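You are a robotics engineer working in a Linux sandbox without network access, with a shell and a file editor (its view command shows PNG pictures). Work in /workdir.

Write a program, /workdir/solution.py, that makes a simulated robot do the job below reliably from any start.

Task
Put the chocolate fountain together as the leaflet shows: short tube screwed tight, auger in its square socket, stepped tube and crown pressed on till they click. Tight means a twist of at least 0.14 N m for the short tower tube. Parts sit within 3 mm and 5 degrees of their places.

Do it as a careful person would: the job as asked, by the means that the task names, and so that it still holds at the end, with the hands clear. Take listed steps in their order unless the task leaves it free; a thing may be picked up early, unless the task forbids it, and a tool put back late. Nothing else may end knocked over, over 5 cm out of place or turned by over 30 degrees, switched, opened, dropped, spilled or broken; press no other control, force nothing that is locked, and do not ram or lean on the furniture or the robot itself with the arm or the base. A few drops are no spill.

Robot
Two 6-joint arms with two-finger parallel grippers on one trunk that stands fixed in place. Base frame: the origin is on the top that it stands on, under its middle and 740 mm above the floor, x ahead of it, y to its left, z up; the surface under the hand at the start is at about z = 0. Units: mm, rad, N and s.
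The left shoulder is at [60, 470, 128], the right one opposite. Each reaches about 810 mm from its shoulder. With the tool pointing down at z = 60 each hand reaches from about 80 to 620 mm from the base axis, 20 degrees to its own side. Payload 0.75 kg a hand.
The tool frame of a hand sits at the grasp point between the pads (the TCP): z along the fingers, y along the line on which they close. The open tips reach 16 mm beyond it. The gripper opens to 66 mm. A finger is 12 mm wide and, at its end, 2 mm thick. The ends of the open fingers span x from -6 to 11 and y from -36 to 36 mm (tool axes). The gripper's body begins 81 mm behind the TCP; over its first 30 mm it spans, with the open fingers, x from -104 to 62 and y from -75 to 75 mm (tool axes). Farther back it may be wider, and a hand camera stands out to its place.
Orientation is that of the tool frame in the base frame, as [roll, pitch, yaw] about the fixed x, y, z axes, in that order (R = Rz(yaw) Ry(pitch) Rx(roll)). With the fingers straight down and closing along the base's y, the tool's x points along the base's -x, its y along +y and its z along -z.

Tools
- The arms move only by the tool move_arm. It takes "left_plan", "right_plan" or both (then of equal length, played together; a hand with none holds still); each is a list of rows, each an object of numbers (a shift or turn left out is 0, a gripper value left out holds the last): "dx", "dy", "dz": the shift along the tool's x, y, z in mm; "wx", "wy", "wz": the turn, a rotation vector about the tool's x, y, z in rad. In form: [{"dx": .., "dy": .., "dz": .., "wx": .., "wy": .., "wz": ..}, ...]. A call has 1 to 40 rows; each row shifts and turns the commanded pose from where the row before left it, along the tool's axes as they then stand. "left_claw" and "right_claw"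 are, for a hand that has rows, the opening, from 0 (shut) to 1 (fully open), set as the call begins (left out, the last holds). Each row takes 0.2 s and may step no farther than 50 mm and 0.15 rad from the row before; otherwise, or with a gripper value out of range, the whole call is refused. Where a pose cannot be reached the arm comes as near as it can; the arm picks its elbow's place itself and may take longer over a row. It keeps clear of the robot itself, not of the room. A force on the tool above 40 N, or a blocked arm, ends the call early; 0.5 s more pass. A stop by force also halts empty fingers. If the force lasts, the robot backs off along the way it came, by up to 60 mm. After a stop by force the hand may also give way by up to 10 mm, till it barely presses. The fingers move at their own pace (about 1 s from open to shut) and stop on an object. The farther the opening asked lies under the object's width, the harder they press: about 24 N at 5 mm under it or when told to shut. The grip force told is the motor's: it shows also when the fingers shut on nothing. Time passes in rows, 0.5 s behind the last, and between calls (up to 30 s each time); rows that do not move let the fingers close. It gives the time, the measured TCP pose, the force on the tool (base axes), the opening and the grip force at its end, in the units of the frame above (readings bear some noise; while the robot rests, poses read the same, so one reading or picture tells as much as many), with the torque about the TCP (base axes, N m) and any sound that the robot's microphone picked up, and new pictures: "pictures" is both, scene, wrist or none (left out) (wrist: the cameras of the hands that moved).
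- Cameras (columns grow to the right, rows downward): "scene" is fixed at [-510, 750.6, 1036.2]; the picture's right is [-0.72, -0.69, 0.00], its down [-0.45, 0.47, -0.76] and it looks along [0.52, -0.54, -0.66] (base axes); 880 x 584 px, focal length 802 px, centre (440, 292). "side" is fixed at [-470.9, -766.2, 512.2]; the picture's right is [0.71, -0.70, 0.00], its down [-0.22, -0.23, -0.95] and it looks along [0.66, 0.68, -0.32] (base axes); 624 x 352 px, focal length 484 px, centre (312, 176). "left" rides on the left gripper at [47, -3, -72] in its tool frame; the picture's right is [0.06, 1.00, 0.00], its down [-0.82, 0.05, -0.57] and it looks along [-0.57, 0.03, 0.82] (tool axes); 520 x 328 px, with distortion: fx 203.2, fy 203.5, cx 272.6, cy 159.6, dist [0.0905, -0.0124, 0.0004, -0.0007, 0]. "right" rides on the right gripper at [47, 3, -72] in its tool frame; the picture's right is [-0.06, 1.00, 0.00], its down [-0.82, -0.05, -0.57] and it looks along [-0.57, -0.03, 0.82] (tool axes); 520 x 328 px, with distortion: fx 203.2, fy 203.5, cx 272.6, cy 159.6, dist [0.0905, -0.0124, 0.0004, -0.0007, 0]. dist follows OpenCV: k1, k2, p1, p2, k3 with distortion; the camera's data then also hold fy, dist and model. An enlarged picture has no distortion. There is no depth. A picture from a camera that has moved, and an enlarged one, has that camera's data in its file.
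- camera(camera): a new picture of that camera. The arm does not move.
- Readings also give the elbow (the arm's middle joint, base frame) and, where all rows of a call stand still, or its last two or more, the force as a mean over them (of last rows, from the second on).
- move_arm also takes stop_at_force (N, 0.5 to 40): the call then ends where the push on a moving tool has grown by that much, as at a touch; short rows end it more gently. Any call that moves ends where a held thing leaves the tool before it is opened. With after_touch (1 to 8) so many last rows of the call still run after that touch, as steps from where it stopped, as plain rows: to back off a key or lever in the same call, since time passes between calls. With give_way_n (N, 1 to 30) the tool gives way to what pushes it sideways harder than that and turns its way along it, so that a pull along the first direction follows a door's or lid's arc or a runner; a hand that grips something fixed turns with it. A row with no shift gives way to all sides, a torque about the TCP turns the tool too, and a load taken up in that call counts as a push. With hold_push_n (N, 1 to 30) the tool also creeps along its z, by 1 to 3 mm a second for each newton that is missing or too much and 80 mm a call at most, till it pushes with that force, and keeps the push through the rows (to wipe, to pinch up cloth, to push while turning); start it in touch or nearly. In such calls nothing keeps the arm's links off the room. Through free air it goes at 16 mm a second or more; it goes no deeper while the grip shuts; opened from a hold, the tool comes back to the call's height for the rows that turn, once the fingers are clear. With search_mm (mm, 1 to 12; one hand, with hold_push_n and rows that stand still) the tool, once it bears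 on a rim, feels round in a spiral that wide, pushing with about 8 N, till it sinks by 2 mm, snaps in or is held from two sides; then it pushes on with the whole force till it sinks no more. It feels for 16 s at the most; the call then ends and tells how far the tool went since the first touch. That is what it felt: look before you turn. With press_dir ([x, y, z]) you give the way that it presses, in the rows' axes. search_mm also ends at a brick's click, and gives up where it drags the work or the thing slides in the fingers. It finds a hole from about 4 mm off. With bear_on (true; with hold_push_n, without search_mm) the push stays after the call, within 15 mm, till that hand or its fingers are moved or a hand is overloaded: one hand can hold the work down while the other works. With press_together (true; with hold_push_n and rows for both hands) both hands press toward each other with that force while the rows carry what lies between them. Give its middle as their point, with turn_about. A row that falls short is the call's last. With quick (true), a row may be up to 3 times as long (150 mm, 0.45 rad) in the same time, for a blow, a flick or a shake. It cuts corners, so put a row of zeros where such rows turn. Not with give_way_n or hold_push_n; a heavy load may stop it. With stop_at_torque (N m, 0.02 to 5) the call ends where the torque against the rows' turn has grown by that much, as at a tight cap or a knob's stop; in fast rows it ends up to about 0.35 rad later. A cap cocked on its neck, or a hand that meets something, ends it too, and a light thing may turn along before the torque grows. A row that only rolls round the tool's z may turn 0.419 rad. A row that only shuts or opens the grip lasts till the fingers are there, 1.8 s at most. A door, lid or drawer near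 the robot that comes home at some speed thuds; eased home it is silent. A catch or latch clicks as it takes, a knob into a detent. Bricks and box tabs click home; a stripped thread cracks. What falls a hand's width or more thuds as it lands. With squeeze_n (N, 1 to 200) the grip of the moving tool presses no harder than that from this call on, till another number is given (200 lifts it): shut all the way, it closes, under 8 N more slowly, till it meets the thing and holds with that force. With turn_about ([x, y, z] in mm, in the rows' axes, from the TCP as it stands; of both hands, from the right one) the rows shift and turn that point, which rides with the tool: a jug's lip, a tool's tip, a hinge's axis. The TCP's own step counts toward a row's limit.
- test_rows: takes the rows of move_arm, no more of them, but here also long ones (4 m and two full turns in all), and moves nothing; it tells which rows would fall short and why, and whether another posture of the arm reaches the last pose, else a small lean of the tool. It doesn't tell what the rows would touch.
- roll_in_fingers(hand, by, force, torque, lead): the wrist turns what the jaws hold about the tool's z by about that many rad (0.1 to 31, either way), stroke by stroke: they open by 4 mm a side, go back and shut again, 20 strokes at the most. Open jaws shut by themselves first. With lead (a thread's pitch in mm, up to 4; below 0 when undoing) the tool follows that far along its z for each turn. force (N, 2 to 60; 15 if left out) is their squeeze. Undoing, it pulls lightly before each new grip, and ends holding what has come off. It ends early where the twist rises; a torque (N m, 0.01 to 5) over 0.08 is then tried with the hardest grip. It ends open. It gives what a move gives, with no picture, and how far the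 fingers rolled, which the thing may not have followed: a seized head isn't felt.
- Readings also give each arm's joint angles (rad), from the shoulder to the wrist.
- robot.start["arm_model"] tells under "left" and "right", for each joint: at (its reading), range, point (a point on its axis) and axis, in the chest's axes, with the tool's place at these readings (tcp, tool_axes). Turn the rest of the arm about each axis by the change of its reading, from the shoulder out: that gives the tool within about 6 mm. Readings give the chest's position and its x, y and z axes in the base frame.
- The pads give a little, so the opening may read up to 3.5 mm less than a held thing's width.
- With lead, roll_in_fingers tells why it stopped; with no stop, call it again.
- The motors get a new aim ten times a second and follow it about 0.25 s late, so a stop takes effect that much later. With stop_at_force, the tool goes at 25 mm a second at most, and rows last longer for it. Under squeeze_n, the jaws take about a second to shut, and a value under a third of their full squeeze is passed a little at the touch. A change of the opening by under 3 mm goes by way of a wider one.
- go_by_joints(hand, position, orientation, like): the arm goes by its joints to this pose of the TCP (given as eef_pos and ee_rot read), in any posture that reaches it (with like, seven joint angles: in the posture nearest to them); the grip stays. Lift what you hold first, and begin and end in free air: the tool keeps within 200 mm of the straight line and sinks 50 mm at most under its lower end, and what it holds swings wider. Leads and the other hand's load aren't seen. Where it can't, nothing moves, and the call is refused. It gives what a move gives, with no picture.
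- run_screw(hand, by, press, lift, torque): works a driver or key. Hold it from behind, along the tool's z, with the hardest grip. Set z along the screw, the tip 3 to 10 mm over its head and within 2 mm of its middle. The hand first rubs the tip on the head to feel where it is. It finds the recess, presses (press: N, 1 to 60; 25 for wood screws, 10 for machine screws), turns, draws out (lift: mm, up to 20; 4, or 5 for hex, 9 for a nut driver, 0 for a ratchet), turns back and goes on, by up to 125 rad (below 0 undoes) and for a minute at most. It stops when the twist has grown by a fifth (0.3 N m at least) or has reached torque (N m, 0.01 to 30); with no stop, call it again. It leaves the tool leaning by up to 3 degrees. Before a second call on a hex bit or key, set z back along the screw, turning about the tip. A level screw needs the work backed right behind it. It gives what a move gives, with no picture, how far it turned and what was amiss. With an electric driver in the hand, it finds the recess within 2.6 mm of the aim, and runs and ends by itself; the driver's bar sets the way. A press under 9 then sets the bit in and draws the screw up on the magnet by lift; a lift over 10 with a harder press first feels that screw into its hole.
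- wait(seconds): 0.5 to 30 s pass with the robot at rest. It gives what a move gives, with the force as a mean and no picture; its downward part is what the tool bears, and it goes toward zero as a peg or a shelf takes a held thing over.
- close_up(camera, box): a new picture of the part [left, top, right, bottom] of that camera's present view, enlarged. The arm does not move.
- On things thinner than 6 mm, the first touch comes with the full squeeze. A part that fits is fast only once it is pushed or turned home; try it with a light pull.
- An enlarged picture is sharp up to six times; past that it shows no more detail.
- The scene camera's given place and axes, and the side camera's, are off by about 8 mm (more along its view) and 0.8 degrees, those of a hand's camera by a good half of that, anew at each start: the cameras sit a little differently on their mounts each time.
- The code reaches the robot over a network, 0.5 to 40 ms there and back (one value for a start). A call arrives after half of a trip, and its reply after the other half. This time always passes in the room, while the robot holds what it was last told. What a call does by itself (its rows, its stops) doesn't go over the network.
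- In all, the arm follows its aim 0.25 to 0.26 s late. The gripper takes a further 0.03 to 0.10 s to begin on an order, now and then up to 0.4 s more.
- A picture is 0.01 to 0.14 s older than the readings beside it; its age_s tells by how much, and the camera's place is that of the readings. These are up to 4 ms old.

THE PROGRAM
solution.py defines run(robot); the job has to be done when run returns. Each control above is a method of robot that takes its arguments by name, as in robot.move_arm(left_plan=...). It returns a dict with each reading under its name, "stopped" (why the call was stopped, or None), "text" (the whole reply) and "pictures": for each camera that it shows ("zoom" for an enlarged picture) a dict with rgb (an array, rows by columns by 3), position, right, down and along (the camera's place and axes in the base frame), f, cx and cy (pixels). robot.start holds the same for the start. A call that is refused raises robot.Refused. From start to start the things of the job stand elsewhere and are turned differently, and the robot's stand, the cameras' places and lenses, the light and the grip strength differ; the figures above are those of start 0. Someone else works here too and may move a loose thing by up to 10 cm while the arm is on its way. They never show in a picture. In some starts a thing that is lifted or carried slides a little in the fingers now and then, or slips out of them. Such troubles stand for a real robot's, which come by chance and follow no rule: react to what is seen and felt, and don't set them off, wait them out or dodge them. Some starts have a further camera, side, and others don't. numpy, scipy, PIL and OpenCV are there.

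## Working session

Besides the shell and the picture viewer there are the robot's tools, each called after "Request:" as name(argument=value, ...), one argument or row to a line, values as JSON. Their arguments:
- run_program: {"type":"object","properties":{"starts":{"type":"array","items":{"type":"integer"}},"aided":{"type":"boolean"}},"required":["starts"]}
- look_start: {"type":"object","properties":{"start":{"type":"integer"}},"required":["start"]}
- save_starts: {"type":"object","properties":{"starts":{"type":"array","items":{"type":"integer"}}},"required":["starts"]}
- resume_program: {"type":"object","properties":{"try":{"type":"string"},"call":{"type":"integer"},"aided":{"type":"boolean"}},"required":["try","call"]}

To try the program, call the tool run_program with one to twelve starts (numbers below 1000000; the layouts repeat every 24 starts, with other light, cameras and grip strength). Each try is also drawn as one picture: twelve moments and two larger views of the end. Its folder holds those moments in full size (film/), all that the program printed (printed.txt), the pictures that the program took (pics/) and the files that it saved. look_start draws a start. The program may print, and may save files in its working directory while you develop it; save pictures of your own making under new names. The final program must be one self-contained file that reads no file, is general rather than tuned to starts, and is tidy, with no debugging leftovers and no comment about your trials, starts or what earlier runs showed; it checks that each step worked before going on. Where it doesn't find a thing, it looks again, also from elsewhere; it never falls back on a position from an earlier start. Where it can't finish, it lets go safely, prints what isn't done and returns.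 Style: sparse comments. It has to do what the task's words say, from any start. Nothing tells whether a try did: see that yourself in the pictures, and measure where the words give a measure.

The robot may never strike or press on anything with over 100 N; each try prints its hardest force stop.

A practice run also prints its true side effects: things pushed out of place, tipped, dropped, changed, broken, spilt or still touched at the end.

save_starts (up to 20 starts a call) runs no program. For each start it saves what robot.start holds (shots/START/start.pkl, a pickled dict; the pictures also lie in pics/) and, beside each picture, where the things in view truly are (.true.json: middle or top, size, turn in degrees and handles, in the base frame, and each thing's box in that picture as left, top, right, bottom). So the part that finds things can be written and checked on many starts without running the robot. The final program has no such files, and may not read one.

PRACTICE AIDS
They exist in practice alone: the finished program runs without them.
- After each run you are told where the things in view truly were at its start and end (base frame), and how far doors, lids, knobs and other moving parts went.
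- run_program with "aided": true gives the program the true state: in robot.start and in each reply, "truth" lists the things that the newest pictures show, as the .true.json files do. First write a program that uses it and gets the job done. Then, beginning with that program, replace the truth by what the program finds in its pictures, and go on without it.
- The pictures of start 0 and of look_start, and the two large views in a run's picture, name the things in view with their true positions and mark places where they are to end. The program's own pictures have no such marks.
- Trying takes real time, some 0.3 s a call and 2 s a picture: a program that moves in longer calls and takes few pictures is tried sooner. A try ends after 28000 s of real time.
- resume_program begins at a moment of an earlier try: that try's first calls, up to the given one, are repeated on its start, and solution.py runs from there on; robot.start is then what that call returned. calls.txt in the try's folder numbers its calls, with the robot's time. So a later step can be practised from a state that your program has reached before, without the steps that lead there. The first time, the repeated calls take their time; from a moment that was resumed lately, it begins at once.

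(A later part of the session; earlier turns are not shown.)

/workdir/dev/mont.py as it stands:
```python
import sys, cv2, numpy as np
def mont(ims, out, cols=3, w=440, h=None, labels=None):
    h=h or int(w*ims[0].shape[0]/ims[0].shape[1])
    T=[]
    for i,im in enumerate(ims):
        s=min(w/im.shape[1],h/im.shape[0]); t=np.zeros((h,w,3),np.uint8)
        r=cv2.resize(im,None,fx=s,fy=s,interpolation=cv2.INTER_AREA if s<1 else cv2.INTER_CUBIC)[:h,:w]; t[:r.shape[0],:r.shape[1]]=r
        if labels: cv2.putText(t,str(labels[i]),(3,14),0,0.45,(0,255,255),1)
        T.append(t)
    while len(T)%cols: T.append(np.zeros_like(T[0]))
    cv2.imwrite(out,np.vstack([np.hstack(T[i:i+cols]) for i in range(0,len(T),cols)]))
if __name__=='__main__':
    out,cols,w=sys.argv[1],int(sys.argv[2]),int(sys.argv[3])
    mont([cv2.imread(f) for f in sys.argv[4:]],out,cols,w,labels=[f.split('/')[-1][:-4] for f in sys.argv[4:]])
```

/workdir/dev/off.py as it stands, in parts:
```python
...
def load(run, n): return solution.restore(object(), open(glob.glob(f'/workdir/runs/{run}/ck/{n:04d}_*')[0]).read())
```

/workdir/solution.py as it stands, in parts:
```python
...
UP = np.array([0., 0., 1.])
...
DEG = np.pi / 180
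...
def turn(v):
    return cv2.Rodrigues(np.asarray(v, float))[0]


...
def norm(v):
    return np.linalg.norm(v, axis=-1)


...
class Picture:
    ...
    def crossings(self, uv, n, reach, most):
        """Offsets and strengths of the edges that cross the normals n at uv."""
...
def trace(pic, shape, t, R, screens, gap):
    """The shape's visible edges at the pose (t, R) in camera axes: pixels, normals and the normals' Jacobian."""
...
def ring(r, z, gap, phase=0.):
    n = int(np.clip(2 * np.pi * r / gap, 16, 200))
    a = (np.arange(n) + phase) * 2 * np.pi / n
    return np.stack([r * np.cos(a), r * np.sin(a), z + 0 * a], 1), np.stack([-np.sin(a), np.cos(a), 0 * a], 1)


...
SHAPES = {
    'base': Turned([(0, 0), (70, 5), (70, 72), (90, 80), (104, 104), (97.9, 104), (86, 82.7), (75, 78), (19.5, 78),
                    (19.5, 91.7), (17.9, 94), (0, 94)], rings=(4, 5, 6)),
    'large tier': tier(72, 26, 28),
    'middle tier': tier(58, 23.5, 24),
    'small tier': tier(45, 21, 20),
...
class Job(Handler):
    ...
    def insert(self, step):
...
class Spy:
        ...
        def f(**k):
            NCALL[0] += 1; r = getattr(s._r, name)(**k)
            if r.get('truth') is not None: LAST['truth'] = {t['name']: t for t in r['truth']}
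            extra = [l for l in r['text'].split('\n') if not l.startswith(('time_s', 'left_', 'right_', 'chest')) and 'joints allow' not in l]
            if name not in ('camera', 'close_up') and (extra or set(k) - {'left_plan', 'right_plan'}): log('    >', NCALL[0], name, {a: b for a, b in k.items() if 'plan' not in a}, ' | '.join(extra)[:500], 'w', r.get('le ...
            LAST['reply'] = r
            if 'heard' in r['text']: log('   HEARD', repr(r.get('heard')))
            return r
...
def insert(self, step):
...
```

```bash
cd /workdir/runs; python3 ../dev/mont.py /tmp/m.png 3 520 026_start2/fits/{241,245,253,260,278,286}*.jpg; python3 ../dev/mont.py /tmp/m2.png 3 440 026_start8/fits/{381,384,385}*.jpg; cat ../dev/b_vision.py
```

```text
# ---------------------------------------------------------------- pictures and edge fitting

class Picture:
    def __init__(self, data):
        self.rgb = data['rgb']
        self.f = np.array([data['f'], data.get('fy', data['f'])])
        self.c = np.array([data['cx'], data['cy']]) - 0.5
        self.dist = None if data.get('dist') is None else list(data['dist'])
        self.h, self.w = self.rgb.shape[:2]
        self.smooth = cv2.GaussianBlur(self.rgb.astype(np.float32), (0, 0), 0.6)

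    def pixel(self, P):
        z = np.maximum(P[..., 2], 1.)
        x, y = P[..., 0] / z, P[..., 1] / z
        if self.dist is not None:
            k1, k2, p1, p2, k3 = self.dist
            r2 = np.minimum(x * x + y * y, 4)
            k = 1 + r2 * (k1 + r2 * (k2 + r2 * k3))
            x, y = x * k + 2 * p1 * x * y + p2 * (r2 + 2 * x * x), y * k + p1 * (r2 + 2 * y * y) + 2 * p2 * x * y
        return np.stack([x, y], -1) * self.f + self.c

    def rays(self, uv):
        K = np.array([[self.f[0], 0, self.c[0]], [0, self.f[1], self.c[1]], [0, 0, 1]])
        xy = cv2.undistortPoints(uv[:, None], K, np.array(self.dist or [0] * 5, float))[:, 0]
        return unit(np.c_[xy, np.ones(len(xy))])

    def shows(self, uv):
        return (uv[..., 0] > 3) & (uv[..., 0] < self.w - 4) & (uv[..., 1] > 3) & (uv[..., 1] < self.h - 4)

    def crossings(self, uv, n, reach, most):
        """Offsets and strengths of the edges that cross the normals n at uv."""
        off = np.arange(-reach - 1, reach + 1.01, 0.5)
        along, line = np.stack([-n[:, 1], n[:, 0]], 1), 0
        for a in (-1.5, 0, 1.5):
            at = ((uv + a * along)[:, None] + n[:, None] * off[None, :, None]).astype(np.float32)
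            line = line + cv2.remap(self.smooth, at[..., 0], at[..., 1], cv2.INTER_CUBIC,
                                    borderMode=cv2.BORDER_REPLICATE) / 3
        g = np.sqrt(((line[:, 2:] - line[:, :-2]) ** 2).mean(2))
        lo, m, hi = g[:, :-2], g[:, 1:-1], g[:, 2:]
        w = np.where((m > lo) & (m >= hi), m * m / (m * m + 16) * (0.6 + 0.4 * m / (m + 20)), 0)
        off = off[2:-2] + 0.5 * np.clip(0.5 * (lo - hi) / np.minimum(lo - 2 * m + hi, -1e-6), -.5, .5)
        best = np.argsort(-w, 1)[:, :most]
        return np.take_along_axis(off, best, 1), np.take_along_axis(w, best, 1)


def edge_field(rgb, blur):
    """Edge direction as a doubled angle, with a strength that saturates."""
    im = cv2.GaussianBlur(rgb.astype(np.float32), (0, 0), blur)
    gx, gy = cv2.Sobel(im, -1, 1, 0) / 8, cv2.Sobel(im, -1, 0, 1) / 8
    xx, yy, xy = (gx * gx).sum(2), (gy * gy).sum(2), (gx * gy).sum(2)
    m = np.sqrt(xx + yy)
    w = 1 / (m + 12 / blur) / (m + 1e-3)
    return (xx - yy) * w, 2 * xy * w


def trace(pic, shape, t, R, screens, gap):
    """The shape's visible edges at the pose (t, R) in camera axes: pixels, normals and the normals' Jacobian."""
    depth = max((t + R[:, 2] * shape.height / 2)[2], 50.)
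    P, T = shape.edges(-R.T @ t, gap * depth / pic.f[0])
    Q = P @ R.T
    seen = pic.shows(pic.pixel(Q + t)) & ((Q + t)[:, 2] > 10)
    for other, t2, R2 in screens:
        if seen.any():
            seen[seen] = ~other.hides((Q[seen] + t - t2) @ R2, -R2.T @ t2)
    Q, T = Q[seen], T[seen] @ R.T
    uv = pic.pixel(Q + t)
    D = np.stack([(pic.pixel(Q + t + 0.01 * e) - uv) / 0.01 for e in EYE], 2)
    d = unit((D * T[:, None]).sum(2))
    n = np.stack([d[:, 1], -d[:, 0]], 1)
    G = (D * n[..., None]).sum(1)
    return uv, n, np.c_[G, np.cross(Q, G)]


def best_shifts(pic, uv, n, reach):
    corner = np.floor(uv.min(0)).astype(int)
    at, score = np.round(uv - corner).astype(int), 0
    for field, value in zip(edge_field(pic.rgb, 2.), (n[:, 0] ** 2 - n[:, 1] ** 2, 2 * n[:, 0] * n[:, 1])):
        stencil = np.zeros(at.max(0)[::-1] + 1, np.float32)
        np.add.at(stencil, (at[:, 1], at[:, 0]), value / len(uv))
        window = np.pad(field, reach + 1)[corner[1] + 1:, corner[0] + 1:]
        window = window[:stencil.shape[0] + 2 * reach, :stencil.shape[1] + 2 * reach]
        score = score + cv2.matchTemplate(window, stencil, cv2.TM_CCORR)
    i, j = np.nonzero((score == maximum_filter(score, 9)) & (score >= score.max() - 0.3 * abs(score.max())))
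    return [np.array([j[k], i[k]]) - reach for k in np.argsort(-score[i, j])[:3]]


def anneal(J, off, w, starts, stiffness, mean, widths):
    """From many starts at once, the pose step that lays the most model edges on picture edges."""
    X, J, off, w = (a.astype(np.float32) for a in (starts, J, off, w))
    JJ = (J[:, :, None] * J[:, None]).reshape(len(J), -1)
    for k, width in enumerate(widths):
        e = off - (X @ J.T)[..., None]
        p = w * np.exp(-0.5 * (e / width) ** 2)
        pull, hold = (p * p * e).sum(2) / ((p * p).sum(2) + 1e-12), 0.5 * p.max(2)
        score = hold.sum(1) - 0.5 * (((X - mean) @ stiffness) * (X - mean)).sum(1)
        H = (hold @ JJ).reshape(-1, 6, 6) / width ** 2 + stiffness
        g = (hold * pull) @ J / width ** 2 + (mean - X) @ stiffness
        X = (X + np.linalg.solve(H, g[..., None])[..., 0]).astype(np.float32)
        if k % 4 == 3 and len(X) > 8:
            keep = np.argsort(-score)[:len(X) // 2]
            X, score = X[keep], score[keep]
    return X[score.argmax()].astype(float), score.max()


class Fit:
    def __init__(self, t, R, score, uv, J, support):
        self.t, self.R, self.score, self.uv, self.support = t, R, score, uv, support
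        self.quality = support.mean()
        self.info = J.T @ (J * support[:, None])


def fit_shape(pic, shape, t0, R0, cov, screens=()):
    """The pose in camera axes at which the shape best matches the picture, near (t0, R0) with covariance cov."""
    uv, n, J = trace(pic, shape, t0, R0, screens, 4)
    if len(uv) < 20:
        return None
    stiffness, guesses, best = np.linalg.inv(cov), [(np.zeros(6), cov)], None
    doubt = np.sqrt(((J @ cov) * J).sum(1).max())
    if doubt > 3:
        slide = np.linalg.pinv(n, rcond=1e-2) @ J
        gain = cov @ slide.T @ np.linalg.inv(slide @ cov @ slide.T + 2 * np.eye(2))
        guesses = [(gain @ d, cov - gain @ slide @ cov) for d in best_shifts(pic, uv, n, int(min(3 * doubt, 150)))]
    rounds = ((7, 96, np.repeat([2.5, 1.6, 1.1, .8], 4)), (5, 48, np.repeat([1.2, .9, .7], 4)),
              (4, 1, np.repeat([.7, .6], 3)))
    for x, C in guesses:
        for k, (gap, tries, widths) in enumerate(rounds):
            uv, n, J = trace(pic, shape, t0 + x[:3], turn(x[3:]) @ R0, screens, gap)
            if len(uv) < 12:
                break
            reach = (int(np.clip(2.5 * np.sqrt(abs((J @ C) * J).sum(1).max()), 5, 20)), 7, 3)[k]
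            off, w = pic.crossings(uv, n, reach, gap)
            if k:
                C = np.linalg.inv(stiffness + J.T @ J / len(J) / 2)
            starts = RNG.multivariate_normal(np.zeros(6), C, tries, method='eigh', check_valid='ignore')
            starts[0] = 0
            step, score = anneal(J, off, w, starts, stiffness, -x, widths)
            x = x + step
        else:
            if best is None or score > best.score:
                support = (w * np.exp(-0.5 * ((off - (J @ step)[:, None]) / 0.6) ** 2)).max(1)
                best = Fit(t0 + x[:3], turn(x[3:]) @ R0, score, uv + n * (J @ step)[:, None], J, support)
    return best



def refit(pic, shape, t, R, screens, side, deep):
    """Fits the shape near a pose whose middle is unsure by so much across the view and along it."""
    middle = R[:, 2] * shape.height / 2
    cov, lever = spread(side, 0.07), np.eye(6)
    cov[:3, :3] += np.outer(*[deep * unit(t + middle)] * 2)
    lever[:3, 3:] = skew(middle)
    return fit_shape(pic, shape, t, R, lever @ cov @ lever.T, screens)


def outlines(shape, depth, gap):
    """The shape at all its turns on a camera's axis: its axes, and its edges' places and doubled normals as complex
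    numbers."""
    for tilt in np.arange(3, 180, 6) * DEG:
        for roll in np.arange(1 if shape.round else 3) * 120 * DEG:
            R = turn([tilt, 0, 0]) @ turn(UP * roll)
            t = depth * UP - R[:, 2] * shape.height / 2
            P, T = shape.edges(-R.T @ t, gap)
            P, T = P @ R.T + t, T @ R.T
            at = (P[:, 0] + 1j * P[:, 1]) / P[:, 2]
            normal = -np.exp(2j * np.angle(T[:, 0] + 1j * T[:, 1] - at * T[:, 2]))
            for spin in np.linspace(0, 2 * np.pi, int(60 * np.sin(tilt)) + 3, endpoint=False):
                yield turn(UP * spin) @ R, at * np.exp(1j * spin), normal * np.exp(2j * spin)


def rough_poses(pic, shape, ray, depths, reach, count=30, mm=2.):
    """The poses in camera axes, at any turn and within reach of the ray, whose edges match the picture best."""
    axes, middle, f = turn(swing(UP, unit(ray))), UP * shape.height / 2, np.mean(depths) / mm
    size, reach = int(1.2 * norm(shape.skin - middle).max() * f / min(depths)) + 2, int(reach / mm)
    span = np.arange(-2 * (size + reach), 2 * (size + reach) + 2) / 2 - 0.25
    uv = pic.pixel(np.stack(np.meshgrid(span, span, f), -1)[:, :, 0] @ axes.T)
    level = cv2.remap(pic.smooth, np.float32(uv), None, cv2.INTER_LINEAR, borderMode=cv2.BORDER_REPLICATE)
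    tint = np.log(level + 20) - np.log(level + 20).mean(2, keepdims=True)
    field = (np.dstack(edge_field(400 * tint, 1.2)) + 0.5 * np.dstack(edge_field(level, 1.2))) * pic.shows(uv)[..., None]
    field = cv2.resize(cv2.GaussianBlur(field, (0, 0), 0.9), None, fx=.5, fy=.5, interpolation=cv2.INTER_AREA)
    windows, found, poses = sliding_window_view(field.view(np.complex64)[..., 0], (2 * reach + 1,) * 2), [], []
    for depth in depths:
        for R, at, normal in outlines(shape, depth, 2 * mm):
            rows, columns = (np.round(a * f).astype(int) + size for a in (at.imag, at.real))
            match = (np.complex64(normal.conj()) @ windows[rows, columns].reshape(len(at), -1)).real / len(at) ** 0.6
            y, x = divmod(match.argmax(), 2 * reach + 1)
            found.append((match.max(), np.array([x - reach, y - reach, f]), depth, R))
    for _, ray, depth, R in sorted(found, key=lambda pose: -pose[0])[:1500]:
        view = axes @ turn(swing(UP, unit(ray)))
        c, R = depth * view[:, 2], view @ R
        if len(poses) < count and all(norm((c - c2) * [1, 1, .2]) > 10 or R[:, 2] @ R2[:, 2] < .97 for c2, R2 in poses):
            poses.append((c, R))
    return [(c - R @ middle, R) for c, R in poses]
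```

View /tmp/m.png

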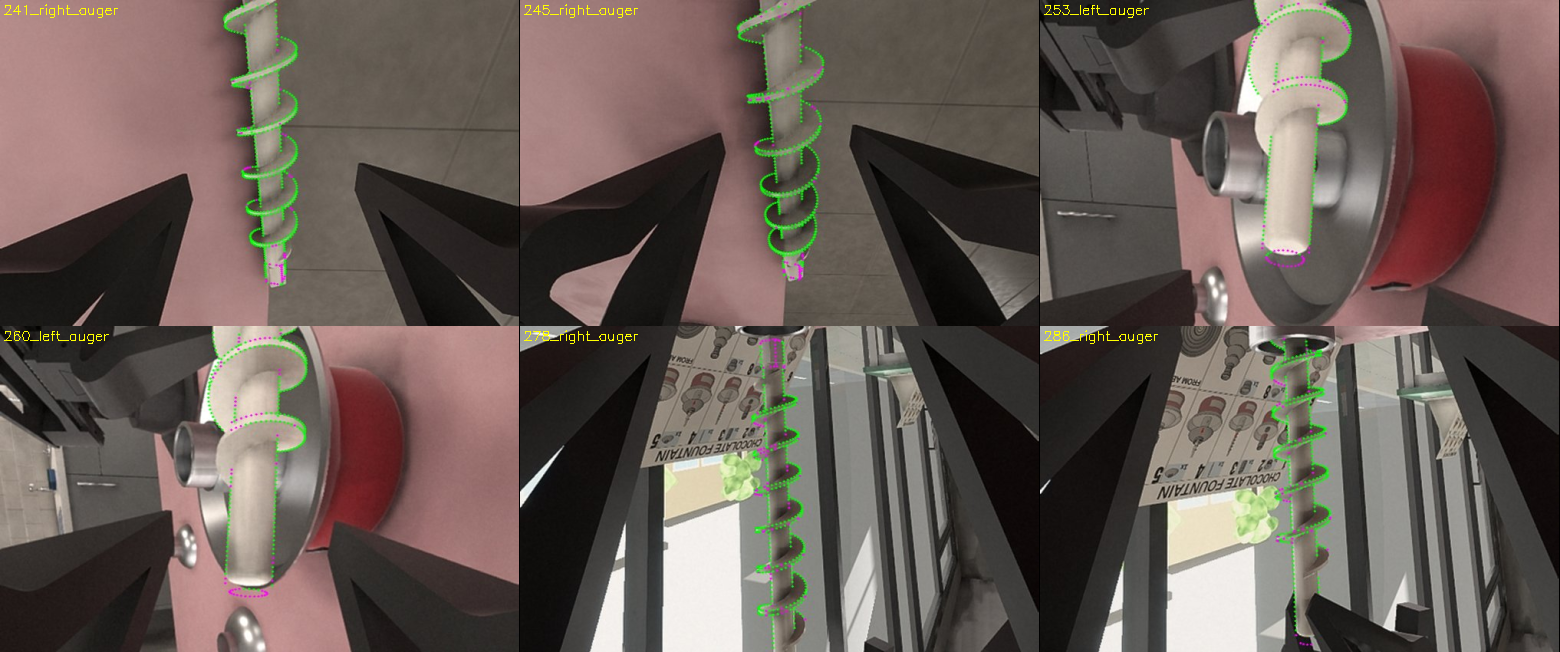

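View /tmp/m2.png

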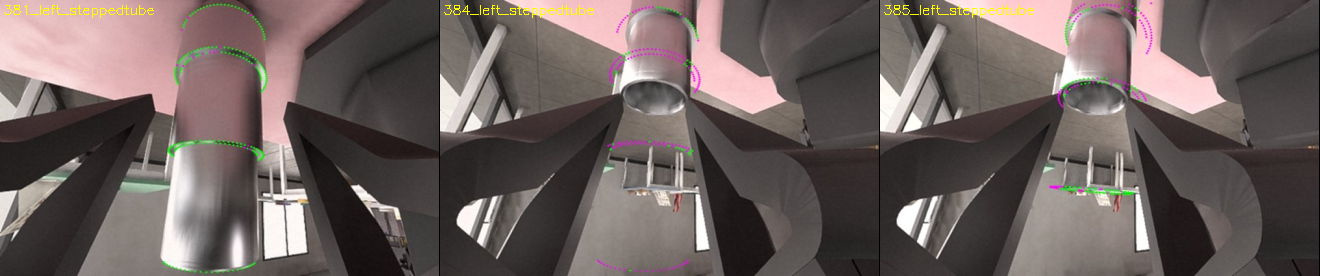

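```bash
cd /workdir/dev; cat > /tmp/t6.py <<'E'
import sys; sys.dont_write_bytecode=True; sys.path.insert(0,'/workdir')
from solution import *
import pickle
rec = pickle.load(open(sys.argv[1] + '/record.pkl','rb'))['record']
lo, hi = int(sys.argv[2]), int(sys.argv[3])
A = SHAPES['auger']
class Ends(Shape):
    def __init__(s, which): s.which = which; s.height = 191
    def hides(s, P, eye): return A.hides(P, eye)
    def curves(s, eye, gap):
        c = []
        if 't' in s.which: c += [ring(4.6, 191, gap)]
        if 'T' in s.which: c += [ring(5.75, 189.5, gap)]
        if 'f' in s.which: c += A.members[2].curves(eye, gap)
        if 'r' in s.which: c += [ring(5.77, 16, gap)]
        return c
angles = np.arange(-360, 361, 6)
tot = {}
for r in rec:
    if r['name'] != 'auger' or not r['fit'] or not lo <= r['call'] <= hi or not r['ok']: continue
    pic = Picture(dict(rgb=cv2.imdecode(r['jpg'], 1), **r['data'])); t, R, q = r['fit']
    screens = [(eval(n), p, RR) for n, p, RR in r['screens'] if n]
    out = []
    for which in 't', 'f', 'r', 'tfr':
        sc = []
        for a in angles * DEG:
            uv, n, _ = trace(pic, Ends(which), t + R[:, 2] * a * 10 / np.pi, R @ turn(UP * a), screens, 1)
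            if len(uv) < 3: sc.append(0); continue
            off, w = pic.crossings(uv, n, 3, 2)
            sc.append(((w * np.exp(-.5 * (off / .8) ** 2)).max(1) - .2).sum())
        sc = np.array(sc); tot[which] = tot.get(which, 0) + sc
        out.append(f'{which}: {angles[sc.argmax()]:4d} ({sc.max():4.0f})')
    print(r['call'], r['camera'], round(pic.f[0] / norm(t + R[:,2]*95), 1), '  '.join(out))
print({k: angles[v.argmax()] for k, v in tot.items()})
E
python3 /tmp/t6.py ../runs/026_start2 0 290;  grep -E "^gate|===== auger|MEASURE auger" ../runs/026_start{4,5,9}/log.txt | cut -c1-200 | grep -A12 auger | head -70
```

```text
76 right 2.0 t:   12 (  18)  f:  270 (  18)  r:   18 (  11)  tfr:   12 (  36)
177 right 3.8 t:   12 (  12)  f: -360 (   0)  r: -360 (   0)  tfr:   12 (  12)
183 right 2.5 t:   12 (  11)  f: -360 (   0)  r: -360 (   0)  tfr:   12 (  11)
186 right 2.2 t:   18 (  14)  f: -360 (   0)  r: -360 (   0)  tfr:   18 (  14)
241 right 2.2 t: -360 (   0)  f:  -60 (  72)  r:  -24 (  15)  tfr:  -60 (  80)
245 right 2.5 t: -360 (   0)  f:  -60 (  69)  r: -318 (  13)  tfr:  -60 (  79)
248 right 2.6 t: -360 (   0)  f:  -60 (  67)  r: -312 (  14)  tfr:   24 (  75)
251 right 2.6 t: -360 (   0)  f:  -60 (  66)  r: -336 (  20)  tfr:  -60 (  71)
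253 left 2.7 t:  -54 (  35)  f: -360 (   0)  r: -360 (   0)  tfr:  -54 (  35)
260 left 2.6 t:  -48 (  46)  f: -360 (   0)  r: -360 (   0)  tfr:  -48 (  46)
264 left 2.6 t:  -48 (  48)  f: -360 (   0)  r: -360 (   0)  tfr:  -48 (  48)
274 left 2.6 t:  -54 (  30)  f: -360 (   0)  r: -360 (   0)  tfr:  -54 (  30)
277 left 2.6 t:  -48 (  26)  f: -360 (   0)  r: -360 (   0)  tfr:  -48 (  26)
278 right 1.7 t: -360 (   0)  f:  -60 (  46)  r: -336 (  14)  tfr:  -60 (  48)
285 left 2.6 t:  -48 (  28)  f: -360 (   0)  r: -360 (   0)  tfr:  -48 (  28)
286 right 2.0 t:  -60 (   8)  f: -360 (   0)  r: -360 (   0)  tfr:  -60 (   8)
{'t': np.int64(-48), 'f': np.int64(-60), 'r': np.int64(-336), 'tfr': np.int64(-54)}
../runs/026_start4/log.txt:===== auger left 180 45.0 True [ 0.05 -0.71 -0.71]
../runs/026_start4/log.txt:===== auger right 90 105.00000000000001 False [ 0.16  0.23 -0.96]
../runs/026_start4/log.txt:gate Gate(part='short tube', high=75, low=0, tight=False) 0 [-0.59  0.54  2.54] -> [-0.63 -1.84 -7.3 ]
../runs/026_start4/log.txt:gate Gate(part='base', high=94, low=0, tight=True) 0 [-0.18  0.47  4.4 ] -> [ 0.13  0.5  -8.68]
../runs/026_start4/log.txt:MEASURE auger [ 0.15 -0.38 -0.2 ] [-0.04  0.06  0.  ] 0 auger: [300.0, 0.0, 174.0] turn 87.0 tilt 0 base: [300.0, 0.0, 52.0] turn -90.0 tilt 0
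../runs/026_start4/log.txt:gate Gate(part='auger', high=191, low=26.8, tight=False) 0 [ 0.91 -0.07 -0.08] -> [ 0.42 -0.19 -7.06]
../runs/026_start4/log.txt:gate Gate(part='short tube', high=75, low=26.8, tight=True) 0 [-0.45 -0.33  3.38] -> [ 0.1  -0.5  -7.44]
../runs/026_start4/log.txt:gate Gate(part='auger', high=191, low=0, tight=False) 0 [-0.13 -0.83  2.41] -> [ 0.13 -1.33 -9.6 ]
../runs/026_start4/log.txt:gate Gate(part='auger', high=163, low=0, tight=False) 0 [ 0.12 -0.49  3.12] -> [ 0.06 -0.08 -7.95]
../runs/026_start4/log.txt:gate Gate(part='short tube', high=75, low=0, tight=True) 0 [0.17 0.18 1.03] -> [-0.43  0.38 -8.28]
../runs/026_start4/log.txt:gate Gate(part='auger', high=191, low=22.8, tight=False) 0 [ 0.82 -0.04  2.33] -> [ 1.25  1.08 -7.82]
../runs/026_start4/log.txt:gate Gate(part='stepped tube', high=112, low=22.8, tight=False) 0 [0.51 0.85 5.04] -> [ 0.58  0.56 -7.6 ]
../runs/026_start4/log.txt:gate Gate(part='stepped tube', high=74, low=22.8, tight=True) 0 [ 0.1  -0.45  5.93] -> [-0.92  0.04 -4.5 ]
../runs/026_start4/log.txt:gate Gate(part='auger', high=191, low=18.8, tight=False) 0 [1.1  0.08 0.48] -> [-1.22  0.32 -8.15]
../runs/026_start4/log.txt:gate Gate(part='stepped tube', high=112, low=18.8, tight=True) 0 [-0.14  0.07  4.19] -> [-0.02  0.97 -7.83]
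../runs/026_start4/log.txt:gate Gate(part='auger', high=191, low=0, tight=False) 0 [0.88 0.77 2.28] -> [ 1.15  1.17 -9.43]
../runs/026_start4/log.txt:gate Gate(part='stepped tube', high=112, low=0, tight=True) 0 [0.23 0.44 2.75] -> [ 0.06 -0.04 -8.85]
../runs/026_start5/log.txt:gate Gate(part='base', high=94, low=0, tight=True) 0 [ 0.58 -0.11  4.25] -> [-0.69  0.71 -7.27]
../runs/026_start5/log.txt:===== auger right 180 35.00000000000002 True [ 0.32  0.47 -0.82]
../runs/026_start5/log.txt:===== auger right 90 90.0 False [-0.09  0.04 -0.99]
../runs/026_start5/log.txt:gate Gate(part='short tube', high=75, low=0, tight=False) 0 [0.32 0.2  3.89] -> [ 1.05  0.37 -7.53]
../runs/026_start5/log.txt:gate Gate(part='base', high=94, low=0, tight=True) 0 [ 0.59 -0.    6.12] -> [ 0.13  0.15 -5.89]
../runs/026_start5/log.txt:MEASURE auger [ 0.35  0.59 -0.57] [ 0.15  0.02 -0.  ] 0 auger: [300.0, 0.0, 174.0] turn -176.0 tilt 0 base: [300.0, 0.0, 52.0] turn -90.0 tilt 0
../runs/026_start5/log.txt:gate Gate(part='auger', high=191, low=26.8, tight=False) 0 [-0.4   1.18  6.41] -> [ 0.68  0.08 -7.23]
../runs/026_start5/log.txt:gate Gate(part='short tube', high=75, low=26.8, tight=True) 0 [-0.26 -0.3   3.28] -> [ 0.08  0.96 -2.49]
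../runs/026_start5/log.txt:gate Gate(part='short tube', high=75, low=26.8, tight=True) 1 [-0.39 -0.11  2.56] -> [-0.58  0.2  -6.9 ]
../runs/026_start5/log.txt:gate Gate(part='auger', high=191, low=0, tight=False) 0 [-0.42  0.42  7.16] -> [  1.02   1.34 -11.78]
../runs/026_start5/log.txt:gate Gate(part='auger', high=163, low=0, tight=False) 0 [0.8  0.42 1.92] -> [ 1.64  0.45 -8.41]
../runs/026_start5/log.txt:gate Gate(part='short tube', high=75, low=0, tight=True) 0 [-0.36 -0.25  0.7 ] -> [-0.73 -0.41 -5.85]
../runs/026_start5/log.txt:gate Gate(part='auger', high=191, low=22.8, tight=False) 0 [0.01 1.13 3.54] -> [-0.28  0.59 -8.28]
../runs/026_start5/log.txt:gate Gate(part='stepped tube', high=112, low=22.8, tight=False) 0 [-0.11  0.7   5.09] -> [-0.03  0.25 -6.87]
../runs/026_start5/log.txt:gate Gate(part='stepped tube', high=74, low=22.8, tight=True) 0 [ 0.55 -0.08  4.29] -> [ 0.25  0.24 -6.25]
../runs/026_start5/log.txt:gate Gate(part='auger', high=191, low=18.8, tight=False) 0 [0.49 0.16 2.13] -> [ 0.48  0.02 -8.51]
../runs/026_start5/log.txt:gate Gate(part='stepped tube', high=112, low=18.8, tight=True) 0 [0.37 0.2  4.63] -> [ 0.52  0.41 -8.14]
../runs/026_start5/log.txt:gate Gate(part='auger', high=191, low=0, tight=False) 0 [ 0.26 -0.63  0.41] -> [ 0.19 -0.28 -8.16]
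../runs/026_start5/log.txt:gate Gate(part='stepped tube', high=112, low=0, tight=True) 0 [0.19 0.06 4.53] -> [ 0.43  0.6  -7.4 ]
../runs/026_start9/log.txt:gate Gate(part='base', high=94, low=0, tight=True) 0 [0.47 0.16 6.59] -> [ 0.47 -0.48 -2.7 ]
../runs/026_start9/log.txt:gate Gate(part='base', high=94, low=0, tight=True) 1 [0.07 0.44 2.32] -> [ 0.16 -0.48 -3.05]
../runs/026_start9/log.txt:gate Gate(part='base', high=94, low=0, tight=True) 2 [-0.39  0.34  1.63] -> [ 0.95 -0.33 -3.21]
../runs/026_start9/log.txt:gate Gate(part='base', high=94, low=0, tight=True) 3 [-0.1   0.21  4.16] -> [ 0.43 -0.26 -3.74]
../runs/026_start9/log.txt:===== auger right 180 25.000000000000018 True [ 0.32  0.27 -0.91]
../runs/026_start9/log.txt:===== auger right 180 25.000000000000004 True [-0.16  0.37 -0.91]
../runs/026_start9/log.txt:===== auger right 180 59.99999999999999 True [ 0.48  0.14 -0.87]
../runs/026_start9/log.txt:gate Gate(part='short tube', high=75, low=0, tight=False) 0 [-0.99  0.84  3.58] -> [-1.76  0.94 -7.7 ]
../runs/026_start9/log.txt:gate Gate(part='base', high=94, low=0, tight=True) 0 [ 0.02 -0.24  3.98] -> [-0.02  0.02  0.63]
../runs/026_start9/log.txt:gate Gate(part='base', high=94, low=0, tight=True) 1 [-0.94  1.02  2.91] -> [ 0.07 -0.22  0.81]
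../runs/026_start9/log.txt:gate Gate(part='base', high=94, low=0, tight=True) 2 [-0.03 -0.44  3.13] -> [-1.05 -0.23  0.91]
../runs/026_start9/log.txt:gate Gate(part='base', high=94, low=0, tight=True) 3 [-0.39  0.17  4.01] -> [-0.08 -1.25  1.13]
../runs/026_start9/log.txt:gate Gate(part='base', high=94, low=0, tight=True) 4 [-0.52 -0.62  2.18] -> [-0.29 -1.59  1.45]
../runs/026_start9/log.txt:gate Gate(part='base', high=94, low=0, tight=True) 5 [-0.25 -0.03  2.61] -> [0.23 0.37 1.18]
../runs/026_start9/log.txt:gate Gate(part='base', high=94, low=0, tight=True) 6 [0.37 0.14 1.39] -> [0.58 0.32 1.07]
../runs/026_start9/log.txt:gate Gate(part='base', high=94, low=0, tight=True) 7 [0.22 0.24 2.29] -> [ 0.43 -0.14 -5.76]
../runs/026_start9/log.txt:MEASURE auger [0.14 0.66 4.55] [ 0.11  0.04 -0.  ] 0 auger: [300.0, -50.0, 174.0] turn 5.0 tilt 0 base: [300.0, -50.0, 52.0] turn -90.0 tilt 0
../runs/026_start9/log.txt:MEASURE auger [ 0.15  0.64 -1.07] [-0.09  0.15  0.  ] 0 auger: [300.0, -50.0, 174.0] turn 5.0 tilt 0 base: [300.0, -50.0, 52.0] turn -90.0 tilt 0
../runs/026_start9/log.txt:MEASURE auger [-0.01 -0.01 -2.2 ] [-0.01  0.15  0.  ] 0 auger: [300.0, -50.0, 174.0] turn 5.0 tilt 0 base: [300.0, -50.0, 52.0] turn -90.0 tilt 0
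../runs/026_start9/log.txt:gate Gate(part='auger', high=191, low=26.8, tight=False) 0 [ 1.28 -0.65  0.25] -> [ 0.49 -0.35 -9.34]
../runs/026_start9/log.txt:gate Gate(part='short tube', high=75, low=26.8, tight=True) 0 [0.12 0.15 1.41] -> [ 0.16  0.15 -6.41]
../runs/026_start9/log.txt:gate Gate(part='auger', high=191, low=0, tight=False) 0 [-1.07 -0.39  5.1 ] -> [-2.02 -0.51 -7.89]
../runs/026_start9/log.txt:gate Gate(part='auger', high=163, low=0, tight=False) 0 [-1.08 -0.33  3.58] -> [-1.05 -0.48 -8.67]
../runs/026_start9/log.txt:gate Gate(part='short tube', high=75, low=0, tight=True) 0 [-0.2   0.24  3.99] -> [-0.72 -0.37 -7.82]
../runs/026_start9/log.txt:gate Gate(part='auger', high=191, low=22.8, tight=False) 0 [0.19 0.2  2.97] -> [ 0.38 -0.5  -9.25]
../runs/026_start9/log.txt:gate Gate(part='stepped tube', high=112, low=22.8, tight=False) 0 [0.74 0.24 5.  ] -> [ 1.46 -0.16 -7.52]
../runs/026_start9/log.txt:gate Gate(part='stepped tube', high=74, low=22.8, tight=True) 0 [-0.03 -0.02  4.58] -> [ 0.11  0.06 -8.8 ]
../runs/026_start9/log.txt:gate Gate(part='auger', high=191, low=18.8, tight=False) 0 [-0.18  0.47  2.54] -> [-0.27  0.05 -8.53]
../runs/026_start9/log.txt:gate Gate(part='stepped tube', high=112, low=18.8, tight=True) 0 [-0.46  0.26  3.32] -> [-0.62  0.79 -7.74]
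```

```bash
cd /workdir/runs; awk '/CHECKPOINT 546/,/CHECKPOINT 690/' 026_start4/log.txt | cut -c1-200 | grep -E "SEEK|hyp|look|=====" | head -90; ls 026_start4/pics | head -5; ls 026_start4/pics | wc -l; awk '$1>=565 && $1<=580' 026_start4/calls.txt | cut -c1-150
```

```text
SEEK crown [280.  212.5  35. ] crown: [271.0, 217.0, 16.0] turn 70.0 tilt 180
   hyp [273. 216.  14.] 180 [(32, 0.36), (28, 0.34)]
   hyp [273. 215.  15.] 179 [(31, 0.35), (28, 0.34)]
   hyp [273. 216.  15.] 180 [(26, 0.3), (0, 0.28)]
   hyp [273. 215.  16.] 180 [(0, 0.28), (29, 0.32)]
SEEK crown [365.  612.5  35. ] crown: [271.0, 217.0, 16.0] turn 70.0 tilt 180
   hyp [362. 586.  30.] 80 [(41, 0.47), (0, 0.16)]
   hyp [396. 588.  18.] 80 [(41, 0.48), (0, 0.08)]
   hyp [320. 616.  45.] 100 [(40, 0.46), (0, 0.11)]
   hyp [356. 591.   1.] 80 [(40, 0.47), (0, 0.07)]
   hyp [379. 579.  65.] 79 [(40, 0.46), (0, 0.06)]
   hyp [406. 619.  12.] 114 [(0, 0.08), (40, 0.47)]
   hyp [396. 599.  57.] 114 [(0, 0.07), (38, 0.45)]
   hyp [432. 620.  10.] 114 [(0, 0.09), (37, 0.45)]
   hyp [437. 591.  -4.] 66 [(35, 0.46), (37, 0.45)]
   hyp [417. 579.  23.] 66 [(0, 0.11), (36, 0.44)]
   hyp [451. 622.   4.] 104 [(40, 0.43), (0, 0.08)]
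   hyp [447. 621.   6.] 76 [(39, 0.42), (0, 0.09)]
   hyp [437. 594. -13.] 76 [(37, 0.41), (0, 0.03)]
   hyp [434. 592.  -6.] 104 [(36, 0.41), (0, 0.04)]
   hyp [431. 590.   0.] 104 [(36, 0.4), (0, 0.03)]
   hyp [460. 615.  15.] 125 [(0, 0.06), (32, 0.38)]
   hyp [458. 595. -11.] 125 [(0, 0.06), (32, 0.38)]
   hyp [454. 593.  -9.] 55 [(0, 0.06), (31, 0.38)]
   hyp [436. 593.  -9.] 55 [(0, 0.06), (31, 0.38)]
   hyp [430. 593.  -8.] 125 [(0, 0.06), (31, 0.38)]
SEEK crown [525. 625.  35.] crown: [271.0, 217.0, 16.0] turn 70.0 tilt 180
   hyp [558. 624.  81.] 53 [(49, 0.52), (0, 0.02)]
   hyp [586. 623.  44.] 53 [(46, 0.52), (0, 0.08)]
   hyp [469. 619.  41.] 96 [(45, 0.48), (0, 0.07)]
   hyp [584. 657.  47.] 53 [(44, 0.51), (0, 0.08)]
   hyp [585. 644.  46.] 53 [(44, 0.5), (0, 0.08)]
   hyp [548. 592.  -7.] 67 [(0, 0.12), (37, 0.63)]
   hyp [546. 572.  39.] 113 [(0, 0.07), (35, 0.67)]
   hyp [548. 620.   8.] 113 [(0, 0.08), (30, 0.46)]
   hyp [547. 620.   9.] 67 [(0, 0.07), (24, 0.4)]
   hyp [557. 581.  17.] 113 [(0, 0.08), (24, 0.69)]
SEEK crown [300. 240.  35.] crown: [271.0, 217.0, 16.0] turn 70.0 tilt 180
   hyp [394. 247.  50.] 53 [(47, 0.49), (0, 0.22)]
   hyp [364. 258.  89.] 53 [(47, 0.47), (0, 0.21)]
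   hyp [273. 215.  15.] 179 [(34, 0.37), (34, 0.36)]
   hyp [356. 211.  90.] 51 [(0, 0.19), (48, 0.48)]
   hyp [387. 228.  53.] 51 [(37, 0.45), (47, 0.49)]
   hyp [272. 215.  16.] 179 [(34, 0.37), (34, 0.36)]
   hyp [403. 247.  47.] 121 [(40, 0.42), (40, 0.42)]
   hyp [395. 241.  60.] 121 [(40, 0.42), (39, 0.41)]
   hyp [402. 232.  51.] 60 [(0, 0.16), (45, 0.42)]
   hyp [402. 211.  49.] 60 [(45, 0.42), (43, 0.41)]
===== crown left 26 105.00000000000001 False [ 0.72  0.02 -0.7 ]
  look 606 left crown d=120 q=0.24 n=118 moved [11.78  2.3   1.64] 0.6deg REJECTED | true [271.0, 217.0, 16.0] tilt 180 off [130.5  -5.7  33. ]
  look 607 left crown d=120 q=0.27 n=201 moved [ 7.34 21.5   2.29] 9.1deg REJECTED | true [271.0, 217.0, 16.0] tilt 180 off [130.5  -5.7  33. ]
SEEK crown [282.5 210.   35. ] crown: [271.0, 217.0, 16.0] turn 70.0 tilt 180
   hyp [273. 216.  16.] 179 [(29, 0.34), (24, 0.32)]
   hyp [273. 215.  16.] 179 [(30, 0.35), (24, 0.32)]
SEEK crown [367.5 612.5  35. ] crown: [271.0, 217.0, 16.0] turn 70.0 tilt 180
   hyp [378. 589.  11.] 80 [(42, 0.49), (0, 0.06)]
   hyp [377. 580.  62.] 80 [(41, 0.47), (0, 0.07)]
   hyp [354. 587.  25.] 80 [(41, 0.47), (0, 0.17)]
   hyp [321. 616.  45.] 100 [(41, 0.46), (0, 0.08)]
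   hyp [340. 624.   1.] 100 [(40, 0.47), (0, 0.14)]
   hyp [408. 621.  10.] 114 [(0, 0.07), (39, 0.47)]
   hyp [405. 608.  37.] 114 [(0, 0.07), (39, 0.45)]
   hyp [441. 590.  -1.] 66 [(0, 0.2), (37, 0.45)]
   hyp [434. 579.  22.] 66 [(38, 0.47), (36, 0.44)]
   hyp [422. 591.  -3.] 66 [(0, 0.2), (36, 0.44)]
   hyp [452. 618.  21.] 104 [(41, 0.43), (0, 0.06)]
   hyp [420. 592.  -6.] 104 [(38, 0.42), (0, 0.04)]
   hyp [411. 590.   5.] 76 [(37, 0.41), (0, 0.04)]
   hyp [421. 587.  13.] 104 [(37, 0.41), (0, 0.03)]
   hyp [437. 614.  37.] 76 [(37, 0.42), (0, 0.08)]
   hyp [437. 605.  31.] 57 [(0, 0.05), (34, 0.4)]
   hyp [437. 607.  29.] 123 [(0, 0.05), (33, 0.39)]
   hyp [459. 612.  20.] 123 [(0, 0.05), (31, 0.38)]
   hyp [452. 585.   3.] 57 [(0, 0.06), (31, 0.38)]
   hyp [461. 586.   1.] 123 [(0, 0.06), (31, 0.38)]
SEEK crown [527.5 625.   35. ] crown: [271.0, 217.0, 16.0] turn 70.0 tilt 180
   hyp [559. 624.  83.] 53 [(49, 0.52), (0, 0.04)]
   hyp [586. 628.  48.] 53 [(49, 0.53), (0, 0.07)]
   hyp [480. 619.  41.] 96 [(43, 0.47), (0, 0.07)]
   hyp [476. 622.  16.] 96 [(43, 0.48), (0, 0.09)]
   hyp [487. 592. -11.] 84 [(41, 0.47), (0, 0.06)]
   hyp [536. 573.  39.] 67 [(0, 0.07), (43, 0.59)]
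   hyp [544. 582.  17.] 67 [(0, 0.09), (39, 0.62)]
   hyp [506. 610.  34.] 113 [(0, 0.07), (39, 0.45)]
   hyp [551. 573.  39.] 113 [(0, 0.07), (31, 0.66)]
   hyp [557. 592.  -7.] 67 [(0, 0.11), (29, 0.64)]
SEEK crown [387.78 211.88  35.  ] crown: [271.0, 217.0, 16.0] turn 70.0 tilt 180
   hyp [439. 239.  54.] 119 [(50, 0.54), (49, 0.54)]
   hyp [403. 274.  56.] 61 [(48, 0.48), (48, 0.49)]
   hyp [422. 242.  85.] 61 [(47, 0.52), (37, 0.47)]
000_left.json
000_left.png
000_right.json
000_right.png
000_scene.json
616
565 1039.4 s camera
566 1042.0 s move_arm
567 1042.0 s camera
568 1045.0 s move_arm
569 1049.1 s move_arm
570 1049.1 s close_up
571 1052.2 s move_arm
572 1052.2 s close_up
573 1055.3 s move_arm
574 1078.2 s move_arm
575 1078.2 s close_up
576 1081.2 s move_arm
577 1081.2 s close_up
578 1084.3 s move_arm
579 1107.4 s move_arm
580 1107.4 s close_up
```

View /workdir/runs/026_start1/film.png

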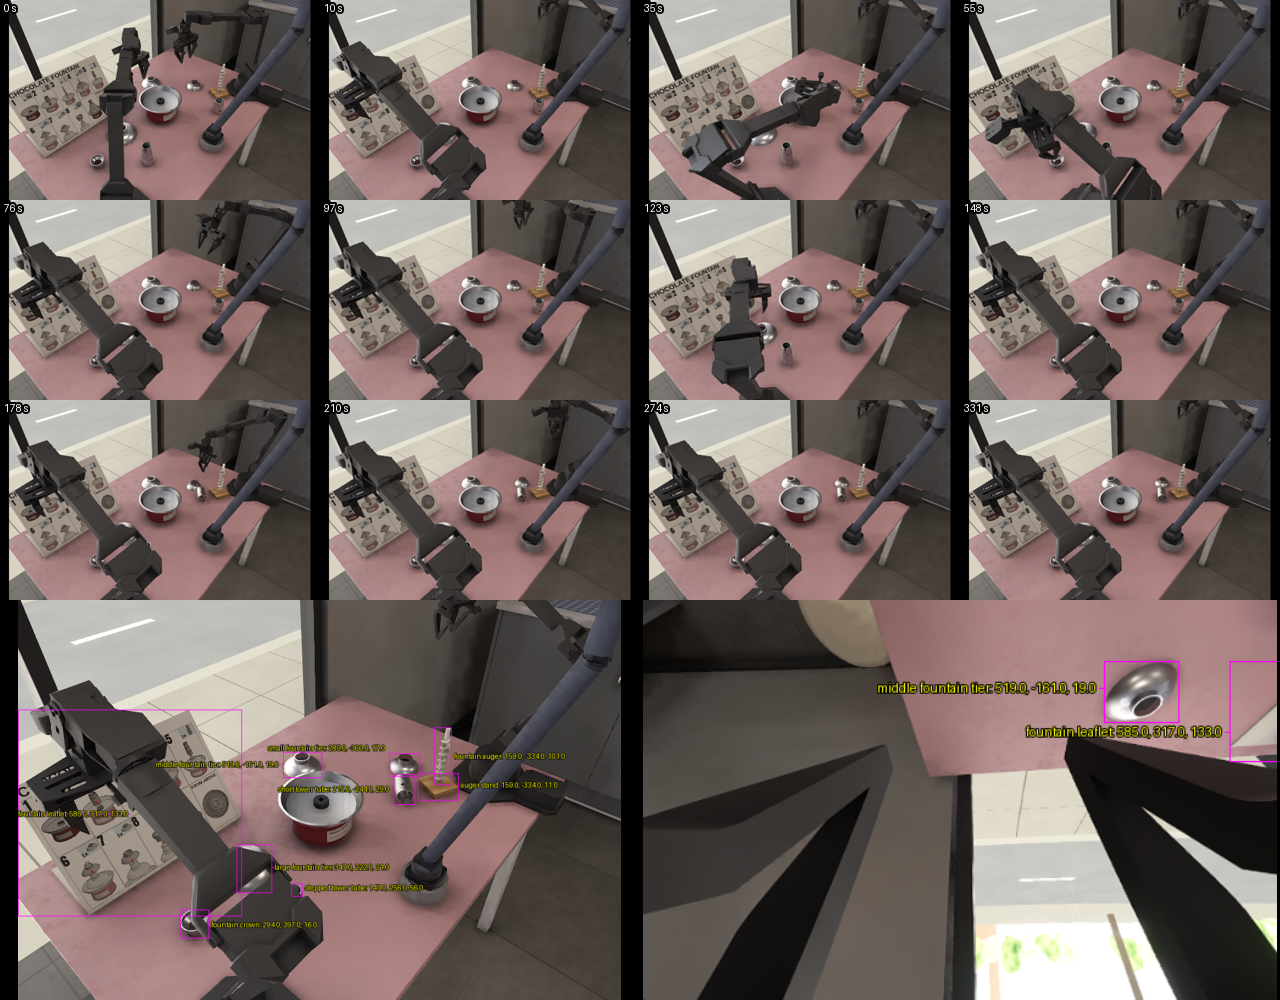

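```bash
cd /workdir/runs; awk '/CHECKPOINT 107/,/CHECKPOINT 141/' 026_start1/log.txt | cut -c1-200 | grep -E "SEEK|hyp|look|=====" | head -40;  awk '/CHECKPOINT 447/,/CHECKPOINT 528/' 026_start8/log.txt | cut -c1-200 | grep -E "SEEK|hyp|look|=====" | head -40; awk '$1>=447 && $1<=480' 026_start8/calls.txt | tr '\n' ';' | cut -c1-1000; ls 026_start8/pics | sed -n '500,520p' | tr '\n' ' '
```

```text
SEEK short tube [ 282.5 -365.    35. ] short tube: [215.0, -244.0, 25.0] turn -139.0 tilt 90
   hyp [ 286. -351.    2.] 17 [(34, 0.38), (25, 0.32)]
   hyp [ 288. -347.   17.] 42 [(31, 0.37), (0, 0.29)]
   hyp [ 293. -360.   28.] 45 [(31, 0.35), (0, 0.25)]
   hyp [ 291. -358.   13.] 33 [(30, 0.37), (0, 0.27)]
   hyp [ 291. -373.    8.] 19 [(29, 0.34), (0, 0.28)]
   hyp [ 281. -355.    7.] 28 [(28, 0.35), (37, 0.4)]
   hyp [ 291. -362.   12.] 24 [(28, 0.35), (28, 0.34)]
   hyp [ 280. -359.   -8.] 5 [(33, 0.36), (28, 0.34)]
   hyp [ 292. -357.   -2.] 15 [(35, 0.41), (25, 0.33)]
   hyp [ 286. -351.    8.] 34 [(23, 0.31), (24, 0.34)]
   hyp [ 298. -358.  -25.] 2 [(44, 0.42), (37, 0.37)]
   hyp [ 302. -351.  -10.] 33 [(28, 0.31), (0, 0.25)]
   hyp [ 278. -350.  -24.] 2 [(44, 0.4), (39, 0.38)]
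   hyp [ 278. -351.    2.] 31 [(0, 0.23), (33, 0.32)]
   hyp [ 280. -348.  -12.] 20 [(0, 0.25), (28, 0.3)]
   hyp [ 283. -341.  -10.] 31 [(0, 0.26), (26, 0.31)]
SEEK stepped tube [ 355.  -187.5   35. ] stepped tube: [108.0, 296.0, 21.0] turn 28.0 tilt 94
SEEK stepped tube [ 212.5 -580.    35. ] stepped tube: [108.0, 296.0, 21.0] turn 28.0 tilt 94
SEEK stepped tube [ 242.5 -407.5   35. ] stepped tube: [108.0, 296.0, 21.0] turn 28.0 tilt 94
SEEK stepped tube [ 300. -240.   35.] stepped tube: [108.0, 296.0, 21.0] turn 28.0 tilt 94
SEEK stepped tube [304.49  48.6  145.27] stepped tube: [108.0, 296.0, 21.0] turn 28.0 tilt 94
  look 515 left stepped tube d=372 q=0.03 n=334 moved [-16.15   6.97   7.18] 0.1deg REJECTED | true [108.0, 296.0, 21.0] tilt 94 off [-130.5   49.    35. ]
  look 519 left stepped tube d=371 q=0.04 n=342 moved [-9.59  3.66  3.83] 0.0deg REJECTED | true [108.0, 296.0, 21.0] tilt 94 off [-130.5   49.    35. ]
  look 521 left stepped tube d=373 q=0.09 n=330 moved [-18.12 -11.12  -9.11] 0.1deg REJECTED | true [108.0, 296.0, 21.0] tilt 94 off [37. 74. 35.]
  look 523 left stepped tube d=369 q=0.05 n=331 moved [ 1.78 -5.21 -5.05] 0.0deg REJECTED | true [108.0, 296.0, 21.0] tilt 94 off [37. 74. 35.]
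  look 525 left stepped tube d=371 q=0.05 n=333 moved [-6.27 -9.35 -8.35] 0.1deg REJECTED | true [108.0, 296.0, 21.0] tilt 94 off [-170.5   96.5   35. ]
  look 527 left stepped tube d=370 q=0.05 n=340 moved [-8.06 -1.31 -1.01] 0.0deg REJECTED | true [108.0, 296.0, 21.0] tilt 94 off [-170.5   96.5   35. ]
447 928.4 s move_arm;448 932.5 s move_arm;449 936.4 s move_arm;450 938.1 s move_arm;451 940.2 s move_arm;452 940.3 s camera;453 940.4 s camera;454 945.0 s move_arm;455 948.5 s move_arm;456 948.5 s camera;457 952.0 s move_arm;458 952.0 s camera;459 954.1 s move_arm;460 954.1 s camera;461 958.0 s move_arm;462 958.0 s camera;463 961.1 s move_arm;464 964.5 s move_arm;465 964.5 s camera;466 968.0 s move_arm;467 968.0 s camera;468 970.0 s move_arm;469 970.1 s camera;470 972.4 s move_arm;471 972.4 s camera;472 975.3 s move_arm;473 980.1 s move_arm;474 980.2 s close_up;475 983.3 s move_arm;476 983.3 s close_up;477 987.6 s move_arm;478 1004.8 s move_arm;479 1004.9 s close_up;480 1007.7 s move_arm;
675_right.png 678_zoom.json 678_zoom.png 680_zoom.json 680_zoom.png 683_zoom.json 683_zoom.png 686_zoom.json 686_zoom.png 689_zoom.json 689_zoom.png 691_zoom.json 691_zoom.png 694_zoom.json 694_zoom.png 696_zoom.json 696_zoom.png 698_scene.json 698_scene.png 699_side.json 699_side.png 
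```

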